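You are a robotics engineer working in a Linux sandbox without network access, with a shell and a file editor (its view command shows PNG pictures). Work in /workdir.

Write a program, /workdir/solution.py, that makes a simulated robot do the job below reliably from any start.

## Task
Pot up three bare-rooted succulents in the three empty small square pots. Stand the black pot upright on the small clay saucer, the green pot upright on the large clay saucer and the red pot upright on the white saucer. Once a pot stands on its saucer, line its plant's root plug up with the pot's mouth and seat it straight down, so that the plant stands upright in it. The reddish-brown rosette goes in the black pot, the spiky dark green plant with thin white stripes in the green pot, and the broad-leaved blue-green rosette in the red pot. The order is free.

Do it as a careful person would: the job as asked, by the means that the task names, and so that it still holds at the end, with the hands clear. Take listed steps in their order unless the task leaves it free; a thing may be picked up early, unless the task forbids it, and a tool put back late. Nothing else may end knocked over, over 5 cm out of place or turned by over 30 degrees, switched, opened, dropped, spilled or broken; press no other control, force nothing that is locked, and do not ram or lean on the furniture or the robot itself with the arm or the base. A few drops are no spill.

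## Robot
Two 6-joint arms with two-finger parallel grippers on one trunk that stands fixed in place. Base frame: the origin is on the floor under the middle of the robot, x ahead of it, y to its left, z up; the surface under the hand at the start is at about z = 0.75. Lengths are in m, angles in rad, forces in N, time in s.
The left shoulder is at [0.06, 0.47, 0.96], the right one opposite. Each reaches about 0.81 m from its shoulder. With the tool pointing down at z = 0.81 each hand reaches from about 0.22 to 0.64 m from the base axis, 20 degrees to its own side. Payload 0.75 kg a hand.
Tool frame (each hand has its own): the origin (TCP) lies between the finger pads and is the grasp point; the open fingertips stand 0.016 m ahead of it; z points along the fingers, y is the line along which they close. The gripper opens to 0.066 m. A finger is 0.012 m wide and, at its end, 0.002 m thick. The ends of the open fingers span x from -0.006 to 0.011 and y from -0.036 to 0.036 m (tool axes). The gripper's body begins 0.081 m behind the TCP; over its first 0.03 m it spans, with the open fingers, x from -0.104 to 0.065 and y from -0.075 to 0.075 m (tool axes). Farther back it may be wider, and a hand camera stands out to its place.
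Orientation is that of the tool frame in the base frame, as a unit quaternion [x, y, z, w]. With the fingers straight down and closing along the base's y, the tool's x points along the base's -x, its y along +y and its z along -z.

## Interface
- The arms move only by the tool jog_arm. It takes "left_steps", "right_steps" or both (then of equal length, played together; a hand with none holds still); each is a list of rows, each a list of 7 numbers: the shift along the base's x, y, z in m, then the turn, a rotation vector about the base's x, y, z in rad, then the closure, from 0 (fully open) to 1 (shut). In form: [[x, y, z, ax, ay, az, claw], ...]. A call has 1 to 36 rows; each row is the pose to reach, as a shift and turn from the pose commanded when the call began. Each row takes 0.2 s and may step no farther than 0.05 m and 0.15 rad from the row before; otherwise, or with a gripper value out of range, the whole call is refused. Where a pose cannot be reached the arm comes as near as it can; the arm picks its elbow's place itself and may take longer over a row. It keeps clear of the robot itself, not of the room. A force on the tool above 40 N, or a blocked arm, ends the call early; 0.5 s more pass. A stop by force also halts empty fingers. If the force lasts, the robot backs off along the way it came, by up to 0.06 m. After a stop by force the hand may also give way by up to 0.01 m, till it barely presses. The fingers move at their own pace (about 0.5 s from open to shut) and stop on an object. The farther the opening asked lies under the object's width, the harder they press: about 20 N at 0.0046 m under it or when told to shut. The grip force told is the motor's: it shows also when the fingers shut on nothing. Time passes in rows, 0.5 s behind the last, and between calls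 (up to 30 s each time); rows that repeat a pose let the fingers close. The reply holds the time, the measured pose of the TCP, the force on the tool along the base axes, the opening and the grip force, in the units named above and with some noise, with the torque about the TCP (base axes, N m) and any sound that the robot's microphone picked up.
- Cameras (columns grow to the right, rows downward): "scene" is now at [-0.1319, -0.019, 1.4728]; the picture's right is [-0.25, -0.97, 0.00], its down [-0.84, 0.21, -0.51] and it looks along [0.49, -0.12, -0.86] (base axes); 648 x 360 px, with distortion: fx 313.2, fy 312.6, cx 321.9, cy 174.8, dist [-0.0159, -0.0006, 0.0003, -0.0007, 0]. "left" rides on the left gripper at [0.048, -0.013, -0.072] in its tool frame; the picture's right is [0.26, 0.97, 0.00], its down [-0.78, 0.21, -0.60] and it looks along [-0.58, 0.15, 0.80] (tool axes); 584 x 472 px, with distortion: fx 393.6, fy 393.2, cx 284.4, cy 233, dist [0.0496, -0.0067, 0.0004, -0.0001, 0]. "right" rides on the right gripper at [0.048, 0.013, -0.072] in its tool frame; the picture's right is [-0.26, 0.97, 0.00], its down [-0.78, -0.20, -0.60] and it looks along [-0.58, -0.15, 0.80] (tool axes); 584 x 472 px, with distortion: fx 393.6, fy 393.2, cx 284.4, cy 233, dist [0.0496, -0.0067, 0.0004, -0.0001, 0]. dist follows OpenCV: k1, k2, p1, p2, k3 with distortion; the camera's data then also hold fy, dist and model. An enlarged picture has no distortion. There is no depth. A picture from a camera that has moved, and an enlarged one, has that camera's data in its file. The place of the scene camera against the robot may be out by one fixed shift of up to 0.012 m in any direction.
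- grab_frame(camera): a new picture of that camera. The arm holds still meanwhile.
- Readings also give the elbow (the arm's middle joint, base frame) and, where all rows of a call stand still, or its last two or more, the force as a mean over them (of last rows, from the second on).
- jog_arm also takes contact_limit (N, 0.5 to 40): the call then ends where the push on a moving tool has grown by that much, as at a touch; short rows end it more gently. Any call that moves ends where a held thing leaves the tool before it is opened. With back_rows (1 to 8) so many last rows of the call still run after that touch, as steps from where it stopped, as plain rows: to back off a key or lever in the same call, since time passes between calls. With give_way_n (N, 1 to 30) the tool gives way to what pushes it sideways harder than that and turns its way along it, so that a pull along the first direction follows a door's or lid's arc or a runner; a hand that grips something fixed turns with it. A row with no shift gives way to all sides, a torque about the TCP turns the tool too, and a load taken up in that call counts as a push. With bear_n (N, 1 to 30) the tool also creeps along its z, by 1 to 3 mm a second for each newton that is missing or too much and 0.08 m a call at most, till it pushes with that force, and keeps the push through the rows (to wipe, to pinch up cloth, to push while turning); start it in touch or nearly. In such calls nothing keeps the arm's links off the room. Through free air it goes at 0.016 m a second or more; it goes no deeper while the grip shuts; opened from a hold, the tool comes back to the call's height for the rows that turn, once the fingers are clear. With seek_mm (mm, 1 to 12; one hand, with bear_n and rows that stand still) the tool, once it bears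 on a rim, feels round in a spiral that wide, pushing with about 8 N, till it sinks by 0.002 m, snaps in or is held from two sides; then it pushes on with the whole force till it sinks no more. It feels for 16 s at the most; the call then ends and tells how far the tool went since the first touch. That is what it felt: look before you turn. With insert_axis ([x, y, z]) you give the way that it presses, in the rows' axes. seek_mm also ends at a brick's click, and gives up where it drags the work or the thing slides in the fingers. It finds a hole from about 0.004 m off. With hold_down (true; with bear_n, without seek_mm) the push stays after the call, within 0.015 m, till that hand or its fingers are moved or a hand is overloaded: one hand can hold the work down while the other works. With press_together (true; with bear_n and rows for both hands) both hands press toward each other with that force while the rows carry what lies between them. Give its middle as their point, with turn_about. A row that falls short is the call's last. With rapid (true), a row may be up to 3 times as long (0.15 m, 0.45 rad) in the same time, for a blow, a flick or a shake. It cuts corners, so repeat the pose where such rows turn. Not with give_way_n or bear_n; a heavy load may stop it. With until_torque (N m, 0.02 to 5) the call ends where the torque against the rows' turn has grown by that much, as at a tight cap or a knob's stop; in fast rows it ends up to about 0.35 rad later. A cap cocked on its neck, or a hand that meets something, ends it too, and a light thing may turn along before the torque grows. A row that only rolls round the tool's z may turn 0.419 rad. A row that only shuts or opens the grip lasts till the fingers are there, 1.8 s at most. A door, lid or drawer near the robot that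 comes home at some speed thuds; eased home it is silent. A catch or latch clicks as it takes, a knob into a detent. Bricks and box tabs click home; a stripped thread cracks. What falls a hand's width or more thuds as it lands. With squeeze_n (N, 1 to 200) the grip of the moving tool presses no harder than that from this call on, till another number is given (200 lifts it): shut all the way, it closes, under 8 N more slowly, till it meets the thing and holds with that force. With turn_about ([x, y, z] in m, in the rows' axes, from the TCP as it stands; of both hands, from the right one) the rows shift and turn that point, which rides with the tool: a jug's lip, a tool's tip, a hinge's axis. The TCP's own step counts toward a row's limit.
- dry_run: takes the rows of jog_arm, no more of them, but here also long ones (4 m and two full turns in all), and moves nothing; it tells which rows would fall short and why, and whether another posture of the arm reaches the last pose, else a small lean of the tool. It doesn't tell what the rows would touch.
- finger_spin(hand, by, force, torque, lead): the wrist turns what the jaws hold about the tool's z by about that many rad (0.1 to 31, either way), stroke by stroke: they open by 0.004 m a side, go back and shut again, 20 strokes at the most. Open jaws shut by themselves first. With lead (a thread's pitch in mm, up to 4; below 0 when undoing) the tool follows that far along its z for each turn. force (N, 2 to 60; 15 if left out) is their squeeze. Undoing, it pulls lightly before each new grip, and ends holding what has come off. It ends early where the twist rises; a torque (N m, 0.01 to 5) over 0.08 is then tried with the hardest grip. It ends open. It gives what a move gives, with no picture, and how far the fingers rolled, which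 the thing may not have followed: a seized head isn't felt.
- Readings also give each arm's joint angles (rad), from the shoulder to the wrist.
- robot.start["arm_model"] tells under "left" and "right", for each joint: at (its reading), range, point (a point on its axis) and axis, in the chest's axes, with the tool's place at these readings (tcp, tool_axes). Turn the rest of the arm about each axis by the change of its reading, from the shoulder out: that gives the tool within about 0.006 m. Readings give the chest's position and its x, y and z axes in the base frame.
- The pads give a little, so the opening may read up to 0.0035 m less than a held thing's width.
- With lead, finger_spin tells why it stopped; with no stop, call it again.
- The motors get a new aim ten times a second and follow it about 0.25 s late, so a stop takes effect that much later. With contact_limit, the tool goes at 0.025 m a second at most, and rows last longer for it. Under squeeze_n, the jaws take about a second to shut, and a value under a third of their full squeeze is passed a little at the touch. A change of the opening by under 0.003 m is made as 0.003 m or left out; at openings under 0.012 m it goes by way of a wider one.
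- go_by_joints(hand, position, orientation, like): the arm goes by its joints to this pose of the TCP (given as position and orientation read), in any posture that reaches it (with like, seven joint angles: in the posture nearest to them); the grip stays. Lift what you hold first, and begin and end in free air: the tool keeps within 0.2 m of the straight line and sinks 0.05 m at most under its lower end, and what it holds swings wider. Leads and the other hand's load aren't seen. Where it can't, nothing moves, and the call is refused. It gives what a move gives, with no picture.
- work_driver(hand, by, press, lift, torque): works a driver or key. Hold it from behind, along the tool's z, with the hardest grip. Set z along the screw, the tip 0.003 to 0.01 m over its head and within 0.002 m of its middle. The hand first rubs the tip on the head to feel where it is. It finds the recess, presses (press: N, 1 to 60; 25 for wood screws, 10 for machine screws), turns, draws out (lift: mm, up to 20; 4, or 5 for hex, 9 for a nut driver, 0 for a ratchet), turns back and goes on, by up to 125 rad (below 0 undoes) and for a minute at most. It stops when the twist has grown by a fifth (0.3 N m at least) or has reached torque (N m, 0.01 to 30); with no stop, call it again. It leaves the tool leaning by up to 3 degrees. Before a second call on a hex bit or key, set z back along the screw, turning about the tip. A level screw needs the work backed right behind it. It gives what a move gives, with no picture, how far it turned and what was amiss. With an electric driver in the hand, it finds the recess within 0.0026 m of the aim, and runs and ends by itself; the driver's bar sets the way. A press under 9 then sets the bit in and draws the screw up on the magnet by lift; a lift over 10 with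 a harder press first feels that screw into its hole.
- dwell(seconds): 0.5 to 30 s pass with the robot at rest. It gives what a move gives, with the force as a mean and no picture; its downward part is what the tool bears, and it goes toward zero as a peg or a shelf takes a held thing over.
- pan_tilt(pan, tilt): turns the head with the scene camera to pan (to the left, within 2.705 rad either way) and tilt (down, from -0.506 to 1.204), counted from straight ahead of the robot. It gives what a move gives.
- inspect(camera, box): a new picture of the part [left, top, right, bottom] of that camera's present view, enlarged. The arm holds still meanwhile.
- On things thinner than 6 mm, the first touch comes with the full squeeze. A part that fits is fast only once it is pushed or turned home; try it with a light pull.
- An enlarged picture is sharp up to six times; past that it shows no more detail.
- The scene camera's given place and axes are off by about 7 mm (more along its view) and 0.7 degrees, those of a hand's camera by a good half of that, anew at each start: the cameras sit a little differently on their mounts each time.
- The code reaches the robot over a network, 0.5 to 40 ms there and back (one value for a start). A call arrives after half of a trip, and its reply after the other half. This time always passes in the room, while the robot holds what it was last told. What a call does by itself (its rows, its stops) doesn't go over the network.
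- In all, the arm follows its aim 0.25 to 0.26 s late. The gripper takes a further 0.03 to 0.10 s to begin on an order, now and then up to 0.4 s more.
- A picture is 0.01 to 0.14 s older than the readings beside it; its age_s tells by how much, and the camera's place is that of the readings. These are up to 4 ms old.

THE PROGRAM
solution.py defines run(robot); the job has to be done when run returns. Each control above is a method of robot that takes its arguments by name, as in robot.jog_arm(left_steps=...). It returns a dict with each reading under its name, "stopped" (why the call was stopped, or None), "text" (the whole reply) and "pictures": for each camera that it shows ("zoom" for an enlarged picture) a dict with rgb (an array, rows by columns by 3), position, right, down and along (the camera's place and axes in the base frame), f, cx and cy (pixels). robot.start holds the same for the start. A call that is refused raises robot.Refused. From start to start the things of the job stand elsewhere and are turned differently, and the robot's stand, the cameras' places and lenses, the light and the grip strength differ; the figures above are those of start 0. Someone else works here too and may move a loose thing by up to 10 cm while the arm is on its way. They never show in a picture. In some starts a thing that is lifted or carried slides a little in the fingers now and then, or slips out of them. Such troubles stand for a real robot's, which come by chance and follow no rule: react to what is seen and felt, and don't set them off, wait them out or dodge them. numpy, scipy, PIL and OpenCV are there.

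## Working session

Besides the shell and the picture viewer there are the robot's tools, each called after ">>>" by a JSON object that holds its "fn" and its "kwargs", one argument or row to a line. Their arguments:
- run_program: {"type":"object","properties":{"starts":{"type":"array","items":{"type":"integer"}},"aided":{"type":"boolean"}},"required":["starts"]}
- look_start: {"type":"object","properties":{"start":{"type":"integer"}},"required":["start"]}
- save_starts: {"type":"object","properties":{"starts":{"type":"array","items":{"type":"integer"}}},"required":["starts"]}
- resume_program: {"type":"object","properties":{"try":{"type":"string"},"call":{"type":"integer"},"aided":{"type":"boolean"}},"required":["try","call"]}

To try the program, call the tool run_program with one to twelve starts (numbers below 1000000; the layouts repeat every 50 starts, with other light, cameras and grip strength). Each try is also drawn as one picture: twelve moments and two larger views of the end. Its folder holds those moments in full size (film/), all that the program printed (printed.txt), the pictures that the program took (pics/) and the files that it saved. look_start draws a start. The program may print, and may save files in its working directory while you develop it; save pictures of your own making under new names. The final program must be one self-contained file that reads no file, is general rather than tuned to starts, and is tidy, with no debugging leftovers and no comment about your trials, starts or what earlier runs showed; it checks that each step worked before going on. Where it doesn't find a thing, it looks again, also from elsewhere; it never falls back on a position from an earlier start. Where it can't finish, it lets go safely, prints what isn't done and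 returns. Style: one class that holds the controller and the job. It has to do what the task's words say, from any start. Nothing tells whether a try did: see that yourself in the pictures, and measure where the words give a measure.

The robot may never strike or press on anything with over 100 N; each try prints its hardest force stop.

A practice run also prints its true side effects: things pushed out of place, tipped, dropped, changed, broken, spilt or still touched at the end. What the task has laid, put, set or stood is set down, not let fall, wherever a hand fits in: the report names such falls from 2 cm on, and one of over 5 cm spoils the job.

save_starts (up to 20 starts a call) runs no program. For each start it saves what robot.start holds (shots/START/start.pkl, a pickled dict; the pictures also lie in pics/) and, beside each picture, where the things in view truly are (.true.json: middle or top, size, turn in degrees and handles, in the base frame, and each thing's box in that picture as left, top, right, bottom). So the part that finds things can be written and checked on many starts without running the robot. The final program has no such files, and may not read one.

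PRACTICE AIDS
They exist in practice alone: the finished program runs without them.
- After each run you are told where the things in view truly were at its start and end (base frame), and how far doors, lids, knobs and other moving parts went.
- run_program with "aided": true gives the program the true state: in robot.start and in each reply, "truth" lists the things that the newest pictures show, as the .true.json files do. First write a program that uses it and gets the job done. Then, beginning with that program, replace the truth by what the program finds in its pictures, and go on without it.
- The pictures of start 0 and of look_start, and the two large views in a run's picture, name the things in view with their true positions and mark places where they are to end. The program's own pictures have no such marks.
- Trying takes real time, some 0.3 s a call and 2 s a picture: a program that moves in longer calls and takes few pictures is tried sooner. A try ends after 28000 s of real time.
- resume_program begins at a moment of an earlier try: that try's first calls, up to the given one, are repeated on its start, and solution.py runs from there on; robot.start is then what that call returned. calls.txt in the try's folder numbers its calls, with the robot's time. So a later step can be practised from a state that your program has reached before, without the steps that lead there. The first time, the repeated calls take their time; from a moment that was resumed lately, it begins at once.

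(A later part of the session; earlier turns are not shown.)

```bash
cd /workdir && cat runs/035_start118/trials.txt; wc -l src/*.py; cat dev/x8.py
```

```text
{'k': 7, 'c': (155, 0.45, 6, 7, 57), 'call': 16, 'w': 42.0, 'w2': 42.0, 'down': [0, 0, 0], 'grip': [5, 5, 2], 'lift': 2, 'wig': 3, 's1': 0, 's2': 2, 'off': [2, 0, 0], 'up': [1, -1, 0]}
{'k': 7, 'c': (35, 0.6, 0, -6, 57), 'call': 32, 'w': 23.4, 'w2': 23.4, 'down': [0, 0, 0], 'grip': [8, -1, 1], 'lift': 2, 'wig': 2, 's1': 1, 's2': 3, 'off': [2, 0, 0], 'up': [0, 0, 0]}
{'k': 7, 'c': (155, 0.6, 6, 6.8, 70), 'call': 48, 'w': 42.0, 'w2': 41.6, 'down': [0, 0, 0], 'grip': [7, 2, 4], 'lift': 5, 'wig': 5, 's1': 1, 's2': 4, 'off': [5, 0, 0], 'up': [0, 0, 0]}
{'k': 8, 'c': (310, 0.05, 0, 4.2, 56), 'call': 64, 'w': 45.8, 'w2': 45.8, 'down': [0, 0, 0], 'grip': [3, -2, 0], 'lift': 1, 'wig': 1, 's1': 1, 's2': 2, 'off': [0, 0, 0], 'up': [0, 0, 0]}
{'k': 8, 'c': (130, 0.45, 9, -4.2, 56), 'call': 78, 'w': 47.3, 'w2': 48.3, 'down': [0, 0, 0], 'grip': [2, -2, 1], 'lift': 0, 'wig': 24, 's1': 0, 's2': 11, 'off': [19, 1, 0], 'up': [0, 0, 0]}
{'k': 6, 'c': (0, 0.05, 6, -1.8, 56), 'call': 93, 'w': 42.3, 'w2': 42.3, 'down': [0, 0, 0], 'grip': [2, -6, 0], 'lift': 0, 'wig': 1, 's1': 1, 's2': 5, 'off': [1, 0, 0], 'up': [0, 0, 0]}
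{'k': 6, 'c': (90, 0.25, 1, -1.4, 56), 'call': 107, 'w': 56.3, 'w2': 56.0, 'down': [6, 11, 19], 'grip': [4, -1, 15], 'lift': 14, 'wig': 16, 's1': 1, 's2': 4, 'off': [3, 0, 15], 'up': [33, -15, 74]}
  149 src/a_head.py
   79 src/b1_leaves.py
   45 src/b2_sets.py
   84 src/b_shapes.py
  164 src/c_vision.py
  662 src/d_class.py
 1183 total
CAND = {6: [(y, p, x, c, 56) for y, p, x, c in [(50,.05,0,-1.8), (225,.05,6,1.5), (310,.05,-3,.2), (130,.05,6,-.2), (180,.05,-3,2.7), (0,.05,6,-1.8), (90,.05,-2,-1.4), (270,.05,0,1.4),
            (225,.25,9,1.2), (0,.25,9,-1.8), (130,.25,3,0), (180,.25,0,2.5), (310,.25,3,.2), (50,.25,2,-1.5), (270,.25,3,1.4), (90,.25,1,-1.4)]],
        8: [(y, p, x, c, 56) for y, p, x, c in [(140,.05,6,-3.1), (130,.05,0,-4.2), (310,.05,0,4.2), (325,.05,-6,2.7), (200,.05,0,4.1), (20,.05,0,-2.6), (130,.25,3,-4.2), (200,.25,6,4.3),
            (315,.25,3,2.5), (130,.45,9,-4.2), (195,.45,9,3.2), (10,.25,6,-2.1), (0,.05,0,-4), (180,.05,0,4), (20,.25,3,-2.6)]],
        7: [(155,.45,6,7,57), (35,.45,-3,-6.2,57), (270,.45,-3,1.2,57), (280,.6,3,-2.5,57), (35,.6,0,-6,57), (305,.6,9,-5.1,57), (255,.75,6,5.9,57), (35,.75,3,-5.9,57), (145,.75,6,6.2,57),
            (155,.6,6,6.8,70), (35,.6,-6,-6,70), (310,.25,-3,-5.5,57), (155,.25,-3,7.9,57), (90,.75,0,0,57), (230,.75,3,4.4,70), (310,.45,-3,-6.6,80), (270,.6,-3,1.2,52), (90,.6,-5,0,52)]}
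TRIALS = 30
def run(robot):
    robot = Tap(robot); p = Potter(robot); out = open('trials.txt', 'w'); rng = np.random.default_rng(int(robot.start['left_position'][0]*1e4))
    def truth(t): return robot.truth[TRUE[t.name]]
    def sync(things):
        for t in things:
            if TRUE[t.name] in robot.truth: p.assume(t, true_pose(truth(t)), [.0005, .0005, .0003, .002, .002, .008])
    def look(arm, t):
        sync([t]); p.look(p.picture(arm.name))
    try:
        for arm in p.arms.values(): p.park(arm)
        p.read(robot.pan_tilt(pan=0.0, tilt=0.93)); p.overview = p.picture('scene'); sync(p.things); last = None
        for k in (7, 8, 6):
            t = p.things[k]; count = {c: 0 for c in CAND[k]}; G = {c: grips([c[1]], (c[0]/90, c[2:], 0))[0][0] for c in count}
            for trial in range(TRIALS if k != 6 else TRIALS*2//3):
                if truth(t)['tilt'] > 20: print(k, 'tipped', file=out); break
                sync(p.things); opts = []
                for c, g in G.items():
                    P = p.pose(t) @ g
                    for a in p.arms.values():
                        e = p.effort(a, P, backed(P, .09), [t.name])
                        if e < 3: opts.append((count[c] + .2*e - .3*(a is last) + .2*rng.random(), c, a.name))
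                if not opts: print(k, 'nothing feasible', file=out); break
                _, c, arm = min(opts); arm = p.arms[arm]; count[c] += 1
                g = nudge(G[c], np.r_[rng.uniform(-1.2, 1.2, 3)*MM, 0, 0, rng.uniform(-.03, .03)])
                if last and last is not arm: p.park(last)
                last = arm; clear = t.top - g[2, 3] + FINGERTIP + .014
                try:
                    p.travel(arm, backed(p.pose(t) @ g, clear + .03, under=.02))
                    if np.linalg.norm(true_pose(truth(t))[:3, 3] - p.pose(t)[:3, 3]) > .004: p.park(arm); continue
                    look(arm, t); p.settle(arm, backed(p.pose(t) @ g, clear), .003); look(arm, t); a = truth(t)
                    p.settle(arm, p.pose(t) @ g); b = truth(t); P0 = p.tool(arm)
                    p.grip(arm, 1.0); w = arm.opening; cc = truth(t); P = p.tool(arm)
                    rel = lambda: carry(inverse(p.tool(arm)), np.array(truth(t)['centre']))*1e3
                    r0 = rel(); p.move(arm, shifted(P, .015*UP), .012); d = truth(t); r1 = rel()
                    home = p.pose(t); best = []
                    for spin in rng.uniform(-1.6, 1.6, 12):
                        Q = spun(home, spin) @ inverse(home) @ P
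                        if p.effort(arm, Q, backed(Q, .09), [t.name]) < 2.5: best.append(Q)
                    Q = best[0] if best else P
                    p.move(arm, shifted(P, [.01, 0, .045])); p.move(arm, shifted(Q, [0, 0, .015])); e = truth(t); r2 = rel(); w2 = arm.opening
                    p.move(arm, shifted(Q, UP*(.015 - (e['foot_top_z'][0] - .75))), .008); h = truth(t); p.grip(arm, 0.0); f = truth(t)
                    p.move(arm, backed(p.tool(arm), clear), .02); u = truth(t)
                    dd = lambda u, v: [round(np.hypot(*np.subtract(u['centre'], v['centre'])[:2])*1e3), round(np.degrees(wrap(np.radians(v['yaw']-u['yaw'])))), v['tilt']]
                    print(repr(dict(k=k, c=c, call=len(robot.calls), w=round(w*1e3, 1), w2=round(w2*1e3, 1), down=dd(a, b), grip=dd(b, cc), lift=d['tilt'], wig=e['tilt'], s1=round(float(np.linalg.norm(r1-r0))), s2=round(float(np.linalg.norm(r2-r1))), off=dd(h, f), up=dd(f, u))), file=out, flush=True)
                except Setback as s:
                    print(repr(dict(k=k, c=c, call=len(robot.calls), err=str(s)[:70])), file=out, flush=True); p.grip(arm, 0.0); p.move(arm, backed(p.tool(arm), .08))
    finally: robot.save()
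```

```bash
cd /workdir && cat src/a_head.py src/b_shapes.py src/b2_sets.py
```

```text
"""Pot up three succulents: each pot onto its saucer, then each plant into its pot.

Every thing is known by its shape.  Its outline is matched in the pictures, and one Kalman
filter keeps the poses of the things together with the errors of the cameras and of the arms'
readings, so that each picture corrects all that the next move depends on.

Lengths are in m and angles in rad, but the shapes are written in mm.  A pose is a 4 x 4
matrix; a twist is a shift followed by a rotation vector.
"""
import math
from contextlib import suppress
from itertools import product
from types import SimpleNamespace

import cv2
import numpy as np
from scipy import ndimage
from scipy.spatial import ConvexHull
from scipy.spatial.transform import Rotation

MM = 0.001
TABLE = 0.75
UP = np.array([0.0, 0.0, 1.0])
SIDES = {"left": 1, "right": -1}
JOINTS = [0, 1, 3, 4, 5, 6]  # the entries of a joint reading that belong to real joints


# ---------------------------------------------------------------------------- geometry

def turn(vector):
    """The matrix of a rotation vector."""
    x, y, z = map(float, vector)
    skew, angle = np.array([[0, -z, y], [z, 0, -x], [-y, x, 0]]), math.hypot(x, y, z) + 1e-12
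    return (np.eye(3) + math.sin(angle) / angle * skew
            + 2 * (math.sin(angle / 2) / angle) ** 2 * skew @ skew)


def frame(position, axes=np.eye(3)):
    pose = np.eye(4)
    pose[:3, :3], pose[:3, 3] = axes, position
    return pose


def upright(position, yaw):
    return frame(position, turn(yaw * UP))


def spun(pose, angle):
    """A pose turned about its own z."""
    return pose @ upright([0, 0, 0], angle)


def inverse(pose):
    return frame(-pose[:3, 3] @ pose[:3, :3], pose[:3, :3].T)


def carry(pose, points):
    return points @ pose[:3, :3].T + pose[:3, 3]


def nudge(pose, twist):
    return frame(pose[:3, 3] + twist[:3], turn(twist[3:]) @ pose[:3, :3])


def shifted(pose, shift):
    return frame(pose[:3, 3] + shift, pose[:3, :3])


def between(start, end):
    """The twist that takes one pose to another."""
    rotation = Rotation.from_matrix(end[:3, :3] @ start[:3, :3].T).as_rotvec()
    return np.r_[end[:3, 3] - start[:3, 3], rotation]


def wrap(angle, period=2 * np.pi):
    return (angle + period / 2) % period - period / 2


def heading(pose):
    """How far a thing, or the line along which a tool closes, is turned about the vertical."""
    return np.arctan2(-pose[0, 1], pose[1, 1])


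def lean(pose):
    return np.arccos(np.clip(pose[2, 2], -1, 1))


def pointing(yaw, pitch=0.0):
    """The axes of a tool that points down, leant forward by pitch and then turned by yaw."""
    return turn(yaw * UP) @ turn([0, np.pi - pitch, 0])


def backed(pose, back, aside=0.0, under=0.0):
    """A tool's pose drawn back along its fingers, and shifted along its y and its x."""
    return pose @ frame([under, aside, -back])


def kinematics(links, angles):
    """The tool's pose at these joint angles, and the twist that each joint gives it."""
    pose, points, axes = np.eye(4), [], []
    for point, axis, angle in zip(links.points, links.axes, angles - links.zero):
        points.append(carry(pose, point))
        axes.append(pose[:3, :3] @ axis)
        rotation = turn(axis * angle)
        pose = pose @ frame(point - rotation @ point, rotation)
    pose = pose @ links.tool
    return pose, np.hstack([np.cross(axes, pose[:3, 3] - points), axes]).T


def joint_angles(links, goal, angles):
    """The joint angles near the given ones that bring the tool closest to a pose."""
    for _ in range(30):
        pose, jacobian = kinematics(links, angles)
        error = between(pose, goal)
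        if np.abs(error).max() < 2e-5:
            break
        step = np.linalg.solve(jacobian.T @ jacobian + 2e-5 * np.eye(6), jacobian.T @ error)
        angles = angles + step / max(1, np.abs(step).max() / 0.35)
    return angles


def bearing(links, pose):
    """The direction from an arm's shoulder to a pose."""
    x, y = pose[:2, 3] - links.points[0, :2]
    return np.arctan2(y, x)


def line(links, start, goal, step):
    """The tool's poses along a straight line, eased at both ends.  The tool turns the way
    round that keeps the wrist off its stop."""
    yaws = [bearing(links, pose) + wrap(heading(pose) - bearing(links, pose))
            for pose in (start, goal)]
    spin = np.r_[0, 0, 0, (yaws[1] - yaws[0]) * UP]
    rest = between(nudge(start, spin), goal)
    count = max(np.linalg.norm(rest[:3]) / step, (abs(spin[5]) + np.linalg.norm(rest[3:])) / 0.1)
    shares = (1 - np.cos(np.linspace(0, np.pi, int(count * np.pi / 2) + 3)[1:])) / 2
    return [nudge(nudge(start, share * spin), share * rest) for share in shares]


def strain(links, goal):
    """How awkward a pose is for an arm; it grows fast towards the end of a joint's range."""
    angles = joint_angles(links, goal, links.zero)
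    if np.abs(between(kinematics(links, angles)[0], goal)).max() > MM:
        return np.inf
    _, shoulder, elbow, twist, wrist, roll = wrap(angles)
    margins = np.array([elbow - 0.75, 2.9 - elbow, shoulder + 1.7, 1.2 - shoulder, wrist - 0.2,
                        2.1 - wrist, 1.7 - abs(twist), 3.0 - abs(roll)])
    return np.inf if margins.min() < 0 else np.exp(-margins / 0.15).sum() + 0.02 * abs(roll)

# ------------------------------------------------------------------------------ shapes

def circle(radius, height):
    angle = np.linspace(0, 2 * np.pi, 48, endpoint=False)
    return np.c_[radius * np.cos(angle), radius * np.sin(angle), np.full(48, height)]


def square(half, corner, height):
    """A level square with rounded corners."""
    angle = np.linspace(0, np.pi / 2, 4)
    arc = np.c_[np.c_[np.cos(angle), np.sin(angle)] * corner + half - corner, np.full(4, height)]
    return np.vstack([arc @ turn(k * np.pi / 2 * UP).T for k in range(4)])


def solid(*rings):
    """One convex part through the given rings of points."""
    return np.vstack(rings)[None] * MM


def finger_parts(opening):
    """The two wedge-shaped fingers, in the tool frame."""
    wedge = np.array([[5, 0, 16], [5, 1.3, 16], [19, 0, -55], [20, 29.8, -55]]) * MM
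    wedge = np.vstack([wedge, wedge * [-1, 1, 1]]) + [0, opening / 2, 0]
    return np.array([wedge, wedge * [1, -1, 1]])


def block(xs, ys, zs):
    return np.array(list(product(xs, ys, zs))) * MM


def gap(parts, points):
    """About the least distance of some points from convex parts; negative inside of one."""
    planes = [ConvexHull(part).equations for part in parts]
    return min((points @ plane[:, :3].T + plane[:, 3]).max(axis=1).min() for plane in planes)


def grips(pitches, *sides):
    """Poses of the tool in a thing's frame at several leans, each with its cost.  A side has its
    number of quarter turns, the place of the fingertips (ahead, to the left, up) and its cost."""
    return [(spun(np.eye(4), side * np.pi / 2)
             @ backed(frame(np.multiply(tips, MM), pointing(0, pitch)), FINGERTIP),
             cost + pitch ** 2) for pitch in pitches for side, tips, cost in sides]


def stances(thing, spot, tilt):
    """The poses in which a thing may rest at this tilt, with its middle over a spot."""
    yaws = np.arange(0, 2 * np.pi if tilt else thing.period or 0.1, np.pi / 8)
    rolls = np.arange(0, thing.period if tilt else 0.1, np.pi / 4 if thing.leafy else np.pi / 2)
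    turns = [turn(yaw * UP) @ turn([0, tilt, 0]) @ turn(roll * UP)
             for yaw, roll in product(yaws, rolls)]
    return [frame(spot - [*axes[:2] @ thing.middle, (thing.points @ axes[2]).min()], axes)
            for axes in turns]


OPEN = 66 * MM
FINGERTIP = 16 * MM
PALM = np.array([block((-32, 32), (-75, 75), (-115, -81)),
                 block((-20, 20), (-63, 63), (-81, -55)),
                 block((32, 65), (-27, 27), (-95, -68)),
                 block((-104, -32), (-25, 25), (-130, -81)),
                 block((-35, 35), (-35, 35), (-230, -115))])
POT_HEIGHT = 57.5 * MM
POT_FLOOR = 3 * MM
PLUG_HEIGHT = 45.5 * MM
POT = solid(square(20.6, 6.6, 0), square(25.5, 7.1, 57.5))
MOUTH = solid(square(24.3, 6, 57.5))
PLUG = solid(square(19, 8, 0), square(21.9, 8, 45.5))
SMALL_SAUCER = solid(circle(43.3, 0), circle(50.2, 18.4), circle(48.9, 20))
LARGE_SAUCER = solid(circle(65.2, 0), circle(75.1, 25.8), circle(74.3, 28))
WHITE_SAUCER = solid(circle(55, 0), circle(90, 18.3))

# Weights on log red, green and blue; their sum rises by about 1 from the table to the thing.
BLACK = np.array([-6.5, -3.5, 7.5])
GREEN = np.array([-4.0, 6.3, -1.8])
RED = np.array([3.0, -2.8, 0.5])
CLAY = np.array([4.0, -3.7, 1.3])
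WHITE = np.array([0.3, 0.8, 0.7])
RUST = np.array([6.0, -1.0, -4.5])
LEAF = np.array([-4.5, 5.2, 0.5])
SOIL = np.array([-9.0, 4.5, 2.0])
GREY = np.array([-1.6, -4.5, 4.8])
SHADE = np.array([-1.3, -0.4, -0.2])


PITCHES = (0.05, 0.25, 0.45, 0.6)
POT_GRIPS = grips(PITCHES, *[(side, (0, 0, 40), 0) for side in range(4)])
# The open fingers have to pass between the leaves, which allows a plant only some grips.
HOUSELEEK_GRIPS = grips(PITCHES, (0, (2, -2.5, 40), 0.5), (1, (-2, -2, 40), 0.1),
                        (2, (-2, 2, 40), 0.1), (3, (0, 2, 40), 0))
HAWORTHIA_GRIPS = grips((0.45, 0.6, 0.75), (0, (-1, -4, 38), 1.5), (1, (-4, 0, 39), 0),
                        (2, (-1, 4, 38), 1.5), (3, (-3, 0, 39), 0))
ECHEVERIA_GRIPS = grips(PITCHES, (0, (0, -4.5, 41), 0), (2, (-2, 3, 41), 0.2))
RIGHTING_GRIPS = grips((0.7, 0.85, 1.05), *[(side, (0, 0, 30), 0) for side in range(4)])
# Each thing: its name, its tint, its hue, and its shape and floor or its leaves and grips.  The hue
# is by how much log red/green, log green/blue and log brightness differ from the table's.
SETS = [
    (("white saucer", WHITE, (-0.24, -0.2, 1.1), WHITE_SAUCER, 4 * MM),
     ("red pot", RED, (0.82, 0.19, -0.1)),
     ("blue-green rosette", LEAF, (-0.34, 0.04, 0.1), ECHEVERIA, ECHEVERIA_GRIPS)),
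    (("large clay saucer", CLAY, (0.18, 0.05, 0.55), LARGE_SAUCER, 8 * MM),
     ("green pot", GREEN, (-0.49, 0.12, -0.3)),
     ("spiky plant", LEAF, (-0.32, 0.04, -0.1), HAWORTHIA, HAWORTHIA_GRIPS)),
    (("small clay saucer", CLAY, (0.25, 0.11, 0.5), SMALL_SAUCER, 8 * MM),
     ("black pot", BLACK, (-0.11, -0.15, -0.8)),
     ("reddish rosette", RUST, (0.13, 0.16, -0.3), HOUSELEEK, HOUSELEEK_GRIPS)),
]
HUES = np.array([[1, -1, 0], [0, 1, -1], [1 / 3, 1 / 3, 1 / 3]]).T
CELL = 4 * MM
AREA = np.moveaxis(np.mgrid[0.2:0.63:CELL, -0.6:0.6:CELL, TABLE:1][..., 0], 0, -1)
JITTER = np.array([1, 1, 1, 2, 2, 2]) * 0.0004
DRIFT = np.array([0.003, 0.005, 0.005, 0.008, 0.008, 0.008])
SHIFT = np.array([0.001, 0.001, 0.0003, 0.005, 0.005, 0.02])
SLIDE = np.array([0.0007, 0.0007, 0.0007, 0.015, 0.015, 0.015])
ASKEW = np.array([0.014, 0.014, 0.018, 0.05, 0.035, 0.035])
SCATTER = np.vstack([np.zeros(6), np.random.default_rng(0).normal(size=(700, 6))])
STEADY = np.array([0.002, 0.002, 0.001, 0.02, 0.02, 0.05])
TOTTERING = np.array([0.006, 0.006, 0.006, 0.15, 0.15, 0.2])
MIN_FIT, SURE_LEAFY_FIT, SURE_FIT, MIN_SEEN = 0.45, 0.6, 0.7, 20
MIN_MARKS, SURE_MARKS = 14, 40
LYING, FALLEN = 0.8, 1.45
LOOKOUTS = (0.36, 0.12)
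SQUEEZE = 20
DETOUR = 3
MOVES = 22


class Setback(Exception):
    """A step did not go as it should."""
```

```bash
cd /workdir && cat src/c_vision.py; head -c 1500 src/b1_leaves.py; tail -20 src/b1_leaves.py
```

```text
# ---------------------------------------------------------------------------- pictures

def prepare(camera, picture):
    """A picture as an undistorted view: its log colours, with NaN for what is not seen, and its
    fine texture free of shading."""
    matrix = np.array([[picture["f"], 0, picture["cx"]],
                       [0, picture.get("fy", picture["f"]), picture["cy"]], [0, 0, 1]])
    colour = np.log(cv2.GaussianBlur(picture["rgb"].astype(np.float32), (0, 0), 0.8) + 12)
    distortion = np.asarray(picture.get("dist", np.zeros(5)), float)
    source, _ = cv2.initUndistortRectifyMap(matrix, distortion, None, matrix,
                                            colour.shape[1::-1], cv2.CV_32FC2)
    axes = np.column_stack([picture["right"], picture["down"], picture["along"]])
    colour = sample(colour, source)
    grey = np.nan_to_num(colour.mean(axis=2), nan=4)
    texture = np.uint8(np.clip(128 + 250 * (grey - cv2.GaussianBlur(grey, (0, 0), 6)), 0, 255))
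    return SimpleNamespace(camera=camera, matrix=matrix, colour=colour, texture=texture,
                           pose=frame(picture["position"], Rotation.from_matrix(axes).as_matrix()))


def sample(image, pixels):
    """The image's values at any array of pixel positions."""
    flat = pixels.reshape(-1, 2).astype(np.float32)
    rows = np.resize(flat, (len(flat) // 1024 + 1, 1024, 2))
    values = cv2.remap(image, rows, None, cv2.INTER_LINEAR, borderValue=(np.nan,) * 3)
    return values.reshape(-1, *image.shape[2:])[:len(flat)].reshape(
        *pixels.shape[:-1], *image.shape[2:])


def project(view, points):
    """The pixels of points given in the camera's frame."""
    return points @ view.matrix[:2].T / np.maximum(points[..., 2:], 0.01)


def paint(image, view, parts, value=1):
    """Fill the convex parts, given in the camera's frame, in an image."""
    for pixels in project(view, parts[parts[..., 2].max(axis=1) > 0.02]):
        cv2.fillConvexPoly(image, cv2.convexHull(np.int32(pixels * 16)), value, shift=4)


def outline(view, thing, pose, spacing=2.5 * MM):
    """Points of a thing, in its own frame, that lie on its outline when it stands at this pose
    in the camera's frame; with the inward step of 1 mm in pixels, and the tint of each."""
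    mask = np.zeros(view.colour.shape[:2], np.float32)
    found = []
    for tint, parts in thing.layers:
        placed = carry(pose, parts)
        paint(mask, view, placed)
        pixels = project(view, placed).astype(np.float32)
        hulls = [cv2.convexHull(part, returnPoints=False).ravel() + k * len(part)
                 for k, part in enumerate(pixels)]
        first, second = np.concatenate(hulls), np.concatenate([np.roll(h, -1) for h in hulls])
        corners, pixels = parts.reshape(-1, 3), pixels.reshape(-1, 2)
        sides = corners[second] - corners[first]
        ends = np.r_[0, np.cumsum(np.linalg.norm(sides, axis=1))]
        way = np.interp(np.arange(spacing / 2, ends[-1], spacing), ends, np.arange(len(ends)))
        side = way.astype(int)
        points = corners[first[side]] + sides[side] * (way - side)[:, None]
        along = (pixels[second] - pixels[first])[side]
        seen = carry(pose, points)
        scale = view.matrix[0, 0] * MM / np.maximum(seen[:, 2:], 0.02)
        inward = along[:, ::-1] * [-1, 1] / (np.linalg.norm(along, axis=1)[:, None] + 1e-9)
        beside = project(view, seen) - inward * np.maximum(1.2 * scale, 2)
        keep = ~(sample(mask, beside) > 0.5) & (points[:, 2] > view.hidden_below)
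        behind = np.nan_to_num(sample(view.backdrop, beside)) * bool(thing.support or thing.held_by)
        tints = np.where(behind.any(axis=1)[:, None] & (tint is not SHADE), -behind, tint)
        found.append((points[keep], (inward * scale)[keep], tints[keep]))
    return [np.concatenate(column) for column in zip(*found)]


def contrast(colour, pixels, inward, tints, gap):
    """How much more of the tint there is inside than outside, gap mm to either side."""
    step = inward * np.maximum(gap, 1 / np.linalg.norm(inward, axis=-1, keepdims=True))
    return ((sample(colour, pixels + step) - sample(colour, pixels - step)) * tints).sum(axis=-1)


def find_edges(colour, pixels, inward, tints, reach):
    """For each outline point, the mm inward to the clearest edge within reach, and its contrast."""
    offsets = np.linspace(-reach, reach, 25)
    lines = pixels + offsets[:, None, None] * inward
    profile = np.mean([contrast(colour, lines + k * inward[:, ::-1] * [-1, 1], inward, tints, 0.6)
                       for k in (-0.7, 0, 0.7)], axis=0)
    hidden = np.isnan(profile[8:17]).any(axis=0)
    profile = np.nan_to_num(profile)
    best = np.argmax(profile * np.exp(-0.5 * (offsets[:, None] / reach) ** 2), axis=0).clip(1, 23)
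    before, peak, after = (profile[best + k, np.arange(len(best))] for k in (-1, 0, 1))
    fine = np.clip((after - before) / np.maximum(2 * (2 * peak - before - after), 1e-6), -1, 1)
    return offsets[best] + fine * reach / 12, np.where(hidden, np.nan, peak)


def search(view, thing, pose, spread, widths=(1.2, 0.5, 0.2)):
    """Try ever closer scatters of poses round a thing's pose, as far as that is uncertain.  Gives
    the one at which its outline fits best, and how well.  All is in the camera's frame."""
    variances, axes = np.linalg.eigh(spread)
    root, best, score, found = axes * np.sqrt(np.abs(variances)), np.zeros(6), -np.inf, pose
    for width in widths:
        points, inward, tints = outline(view, thing, found, 4 * MM)
        if not len(points):
            break
        draws = best + width * SCATTER
        twists, lever = ((draws - best) @ root.T)[:, None], points @ found[:3, :3].T
        moves = twists[..., :3] + np.cross(twists[..., 3:], lever)
        pixels = project(view, found[:3, 3] + lever + moves)
        gap = max(1.0, 0.3 * np.std(moves[..., :2]) / MM)
        values = contrast(view.colour, pixels, inward, tints, gap).clip(-0.5, 1)
        scores = np.nansum(values, axis=1) / (np.isfinite(values).sum(axis=1) + 15)
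        scores -= 0.008 * np.sum(draws ** 2, axis=1)
        score, best = scores.max(), draws[scores.argmax()]
        found = nudge(pose, root @ best)
    return found, score


def landmarks(view, thing, pose):
    """The corners in the texture of a thing at this pose in the camera's frame: their pixels,
    and the points of the thing that they show."""
    parts = [part for _, layer in thing.layers for part in carry(pose, layer)]
    mask = np.zeros(view.colour.shape[:2], np.uint8)
    for part in parts:
        paint(mask, view, part[None])
    mask = cv2.erode(mask * np.isfinite(view.colour[..., 0]), np.ones((9, 9), np.uint8))
    corners = cv2.goodFeaturesToTrack(view.texture, 250, 0.01, 7, mask=mask, blockSize=5)
    pixels = np.zeros((0, 2), np.float32) if corners is None else corners[:, 0]
    rays = np.c_[pixels, np.ones(len(pixels))] @ np.linalg.inv(view.matrix).T
    depth = np.full(len(rays), np.inf)
    for part in parts:
        planes = ConvexHull(part).equations
        slopes = rays @ planes[:, :3].T
        enters = np.where(slopes < 0, -planes[:, 3] / slopes, 0).max(axis=1)
        leaves = np.where(slopes > 0, -planes[:, 3] / slopes, np.inf).min(axis=1)
        depth = np.where(enters < leaves, np.minimum(depth, enters), depth)
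    hit = np.isfinite(depth)
    return pixels[hit], carry(inverse(pose), rays[hit] * depth[hit, None])


def consensus(view, points, pixels, tolerance):
    """The pose that brings most of a thing's points to their pixels, and how many."""
    if len(points) >= MIN_MARKS:
        pixels = pixels.astype(float)
        solved, axis, shift, agree = cv2.solvePnPRansac(
            points, pixels, view.matrix, None, iterationsCount=3000, reprojectionError=tolerance,
            confidence=0.9999, flags=cv2.SOLVEPNP_AP3P)
        if solved:
            axis, shift = cv2.solvePnPRefineLM(points[agree], pixels[agree], view.matrix, None,
                                               axis, shift)
            return frame(shift.ravel(), turn(axis.ravel())), len(agree)
    return np.eye(4), 0


def flow(view, before, pixels, points, half=8, reach=80):
    """A thing's pose in the camera's frame by its landmarks in an earlier texture, and how many
    of them agree on it."""
    old, new = (np.pad(image, half + reach, constant_values=128)
                for image in (before, view.texture))
    size, found = 2 * half + 1, []
    for x, y in pixels.astype(int):
        scores = cv2.matchTemplate(new[y:, x:][:size + 2 * reach, :size + 2 * reach],
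                                   old[y + reach:, x + reach:][:size, :size], cv2.TM_CCOEFF_NORMED)
        found.append(np.add(cv2.minMaxLoc(scores)[3], (x - reach, y - reach)))
    pose, count = consensus(view, points, np.array(found), 4)
    for _ in range(2 * bool(count)):
        guess = np.float32(project(view, carry(pose, points)))
        found = cv2.calcOpticalFlowPyrLK(before, view.texture, pixels, guess, winSize=(13, 13),
                                         maxLevel=0, flags=cv2.OPTFLOW_USE_INITIAL_FLOW)[0]
        pose, count = consensus(view, points, found, 2)
    return pose, count
def leaves(profile, table):
    """A convex part for each leaf.  A leaf has a base, a tip, half its width and thickness, its
    roll in degrees and its sag; the profile gives its girth at three places along it."""
    parts, angle = [], np.arange(6)[:, None] * np.pi / 3
    for leaf in np.array(table.split(), float).reshape(-1, 10):
        base, tip, (width, thickness, roll, sag) = leaf[:3], leaf[3:6], leaf[6:]
        along = (tip - base) / np.linalg.norm(tip - base)
        across = turn(along * np.radians(roll)) @ np.cross(UP, along) / np.hypot(*along[:2])
        face = np.cross(along, across)
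        ring = np.cos(angle) * across * width + np.sin(angle) * face * thickness
        parts.append(np.vstack([base, tip] + [
            base + (tip - base) * at - face * sag * 4 * at * (1 - at) + ring * girth
            for at, girth in profile]))
    return np.array(parts) * MM


HOUSELEEK = leaves([(0.25, 0.75), (0.55, 1), (0.8, 0.8)], """
     -2.8  -0.5  62.0  29.0 -10.9  64.2   5.9   3.4   -4   3.4
      1.0  -5.1  59.8   9.3 -27.6  67.7   6.0   3.7   -6   0.5
     -0.5  -1.9  60.8  13.7  24.9  68.0   5.9   3.7    2   2.9
      3.0   0.4  59.9  26.1   4.4  68.9   5.2   3.3    8   1.4
      0.5  -0.6  61.7  -7.1 -30.6  69.0   6.2   3.5   -7   3.0
     -0.7  -2.3  61.6 -11.6  26.8  70.2   6.3   3.1    7   3.4
     -0.4  -0.9  61.0 -24.9 -10.9  71.0   6.3   3.5    0   1.9
      3.9  -4.3  61.6  20.8 -17.1  72.9   5.9   3.7    1   0.9
     -0.3   6.0  60.5  -1.2  23.8  73.1      13.9 -10.4  60.3   3.2 -16.1  56.3   4.0   2.5  -12  -1.8
     -6.3 -15.5  65.7   1.4 -28.4  62.1  12.8   4.0  -17   0.7
     24.2 -25.9  61.1  25.4 -19.2  63.9   7.1   1.0   -9   0.5
     -5.1  -2.5  69.3  -0.5   7.7  64.5   4.4   2.5  -14   0.0
     17.2 -22.5  66.4  29.9 -17.3  65.5  13.7   4.6  -42  -0.3
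     34.1 -14.3  61.5  27.7 -17.0  66.7   6.9   2.0  -12  -0.4
     -5.8 -26.7  78.6   3.9 -18.9  69.3   2.4   1.0  -14  -0.5
     27.8 -11.5  62.2  32.3   4.3  72.0   6.9   4.0   17   1.7
     12.9  -6.9  65.5  33.2  10.3  80.7   6.2   4.1   17   3.2
     -3.6   2.3  49.0   9.7  -4.4  82.5   6.0   5.3   -9   0.4
      9.1  -7.0  65.3 -12.8 -21.4  83.7  10.0   4.6  -18   2.5
     14.5   0.6  66.7  20.7  22.9  84.4   6.0   3.6    7   3.6
     -1.9   0.9  63.1 -31.8   7.2  85.8  12.8   5.9  -10  -2.0
     10.7 -17.0  89.2  15.2 -14.9  85.8   5.9   1.0  -42   0.0
     35.8   6.9  98.2  30.0  -3.7  88.6   2.9   2.9   40   1.6
      8.5   2.8  64.2  -1.4  22.9  90.3  11.4   5.1    2   0.8
     30.7  -5.2  63.1  24.9 -21.9  90.7   6.8   4.4  -67   4.6
      7.6  -0.1  79.9  27.7 -15.1  93.3  13.5   4.7   16   2.1
""")
```

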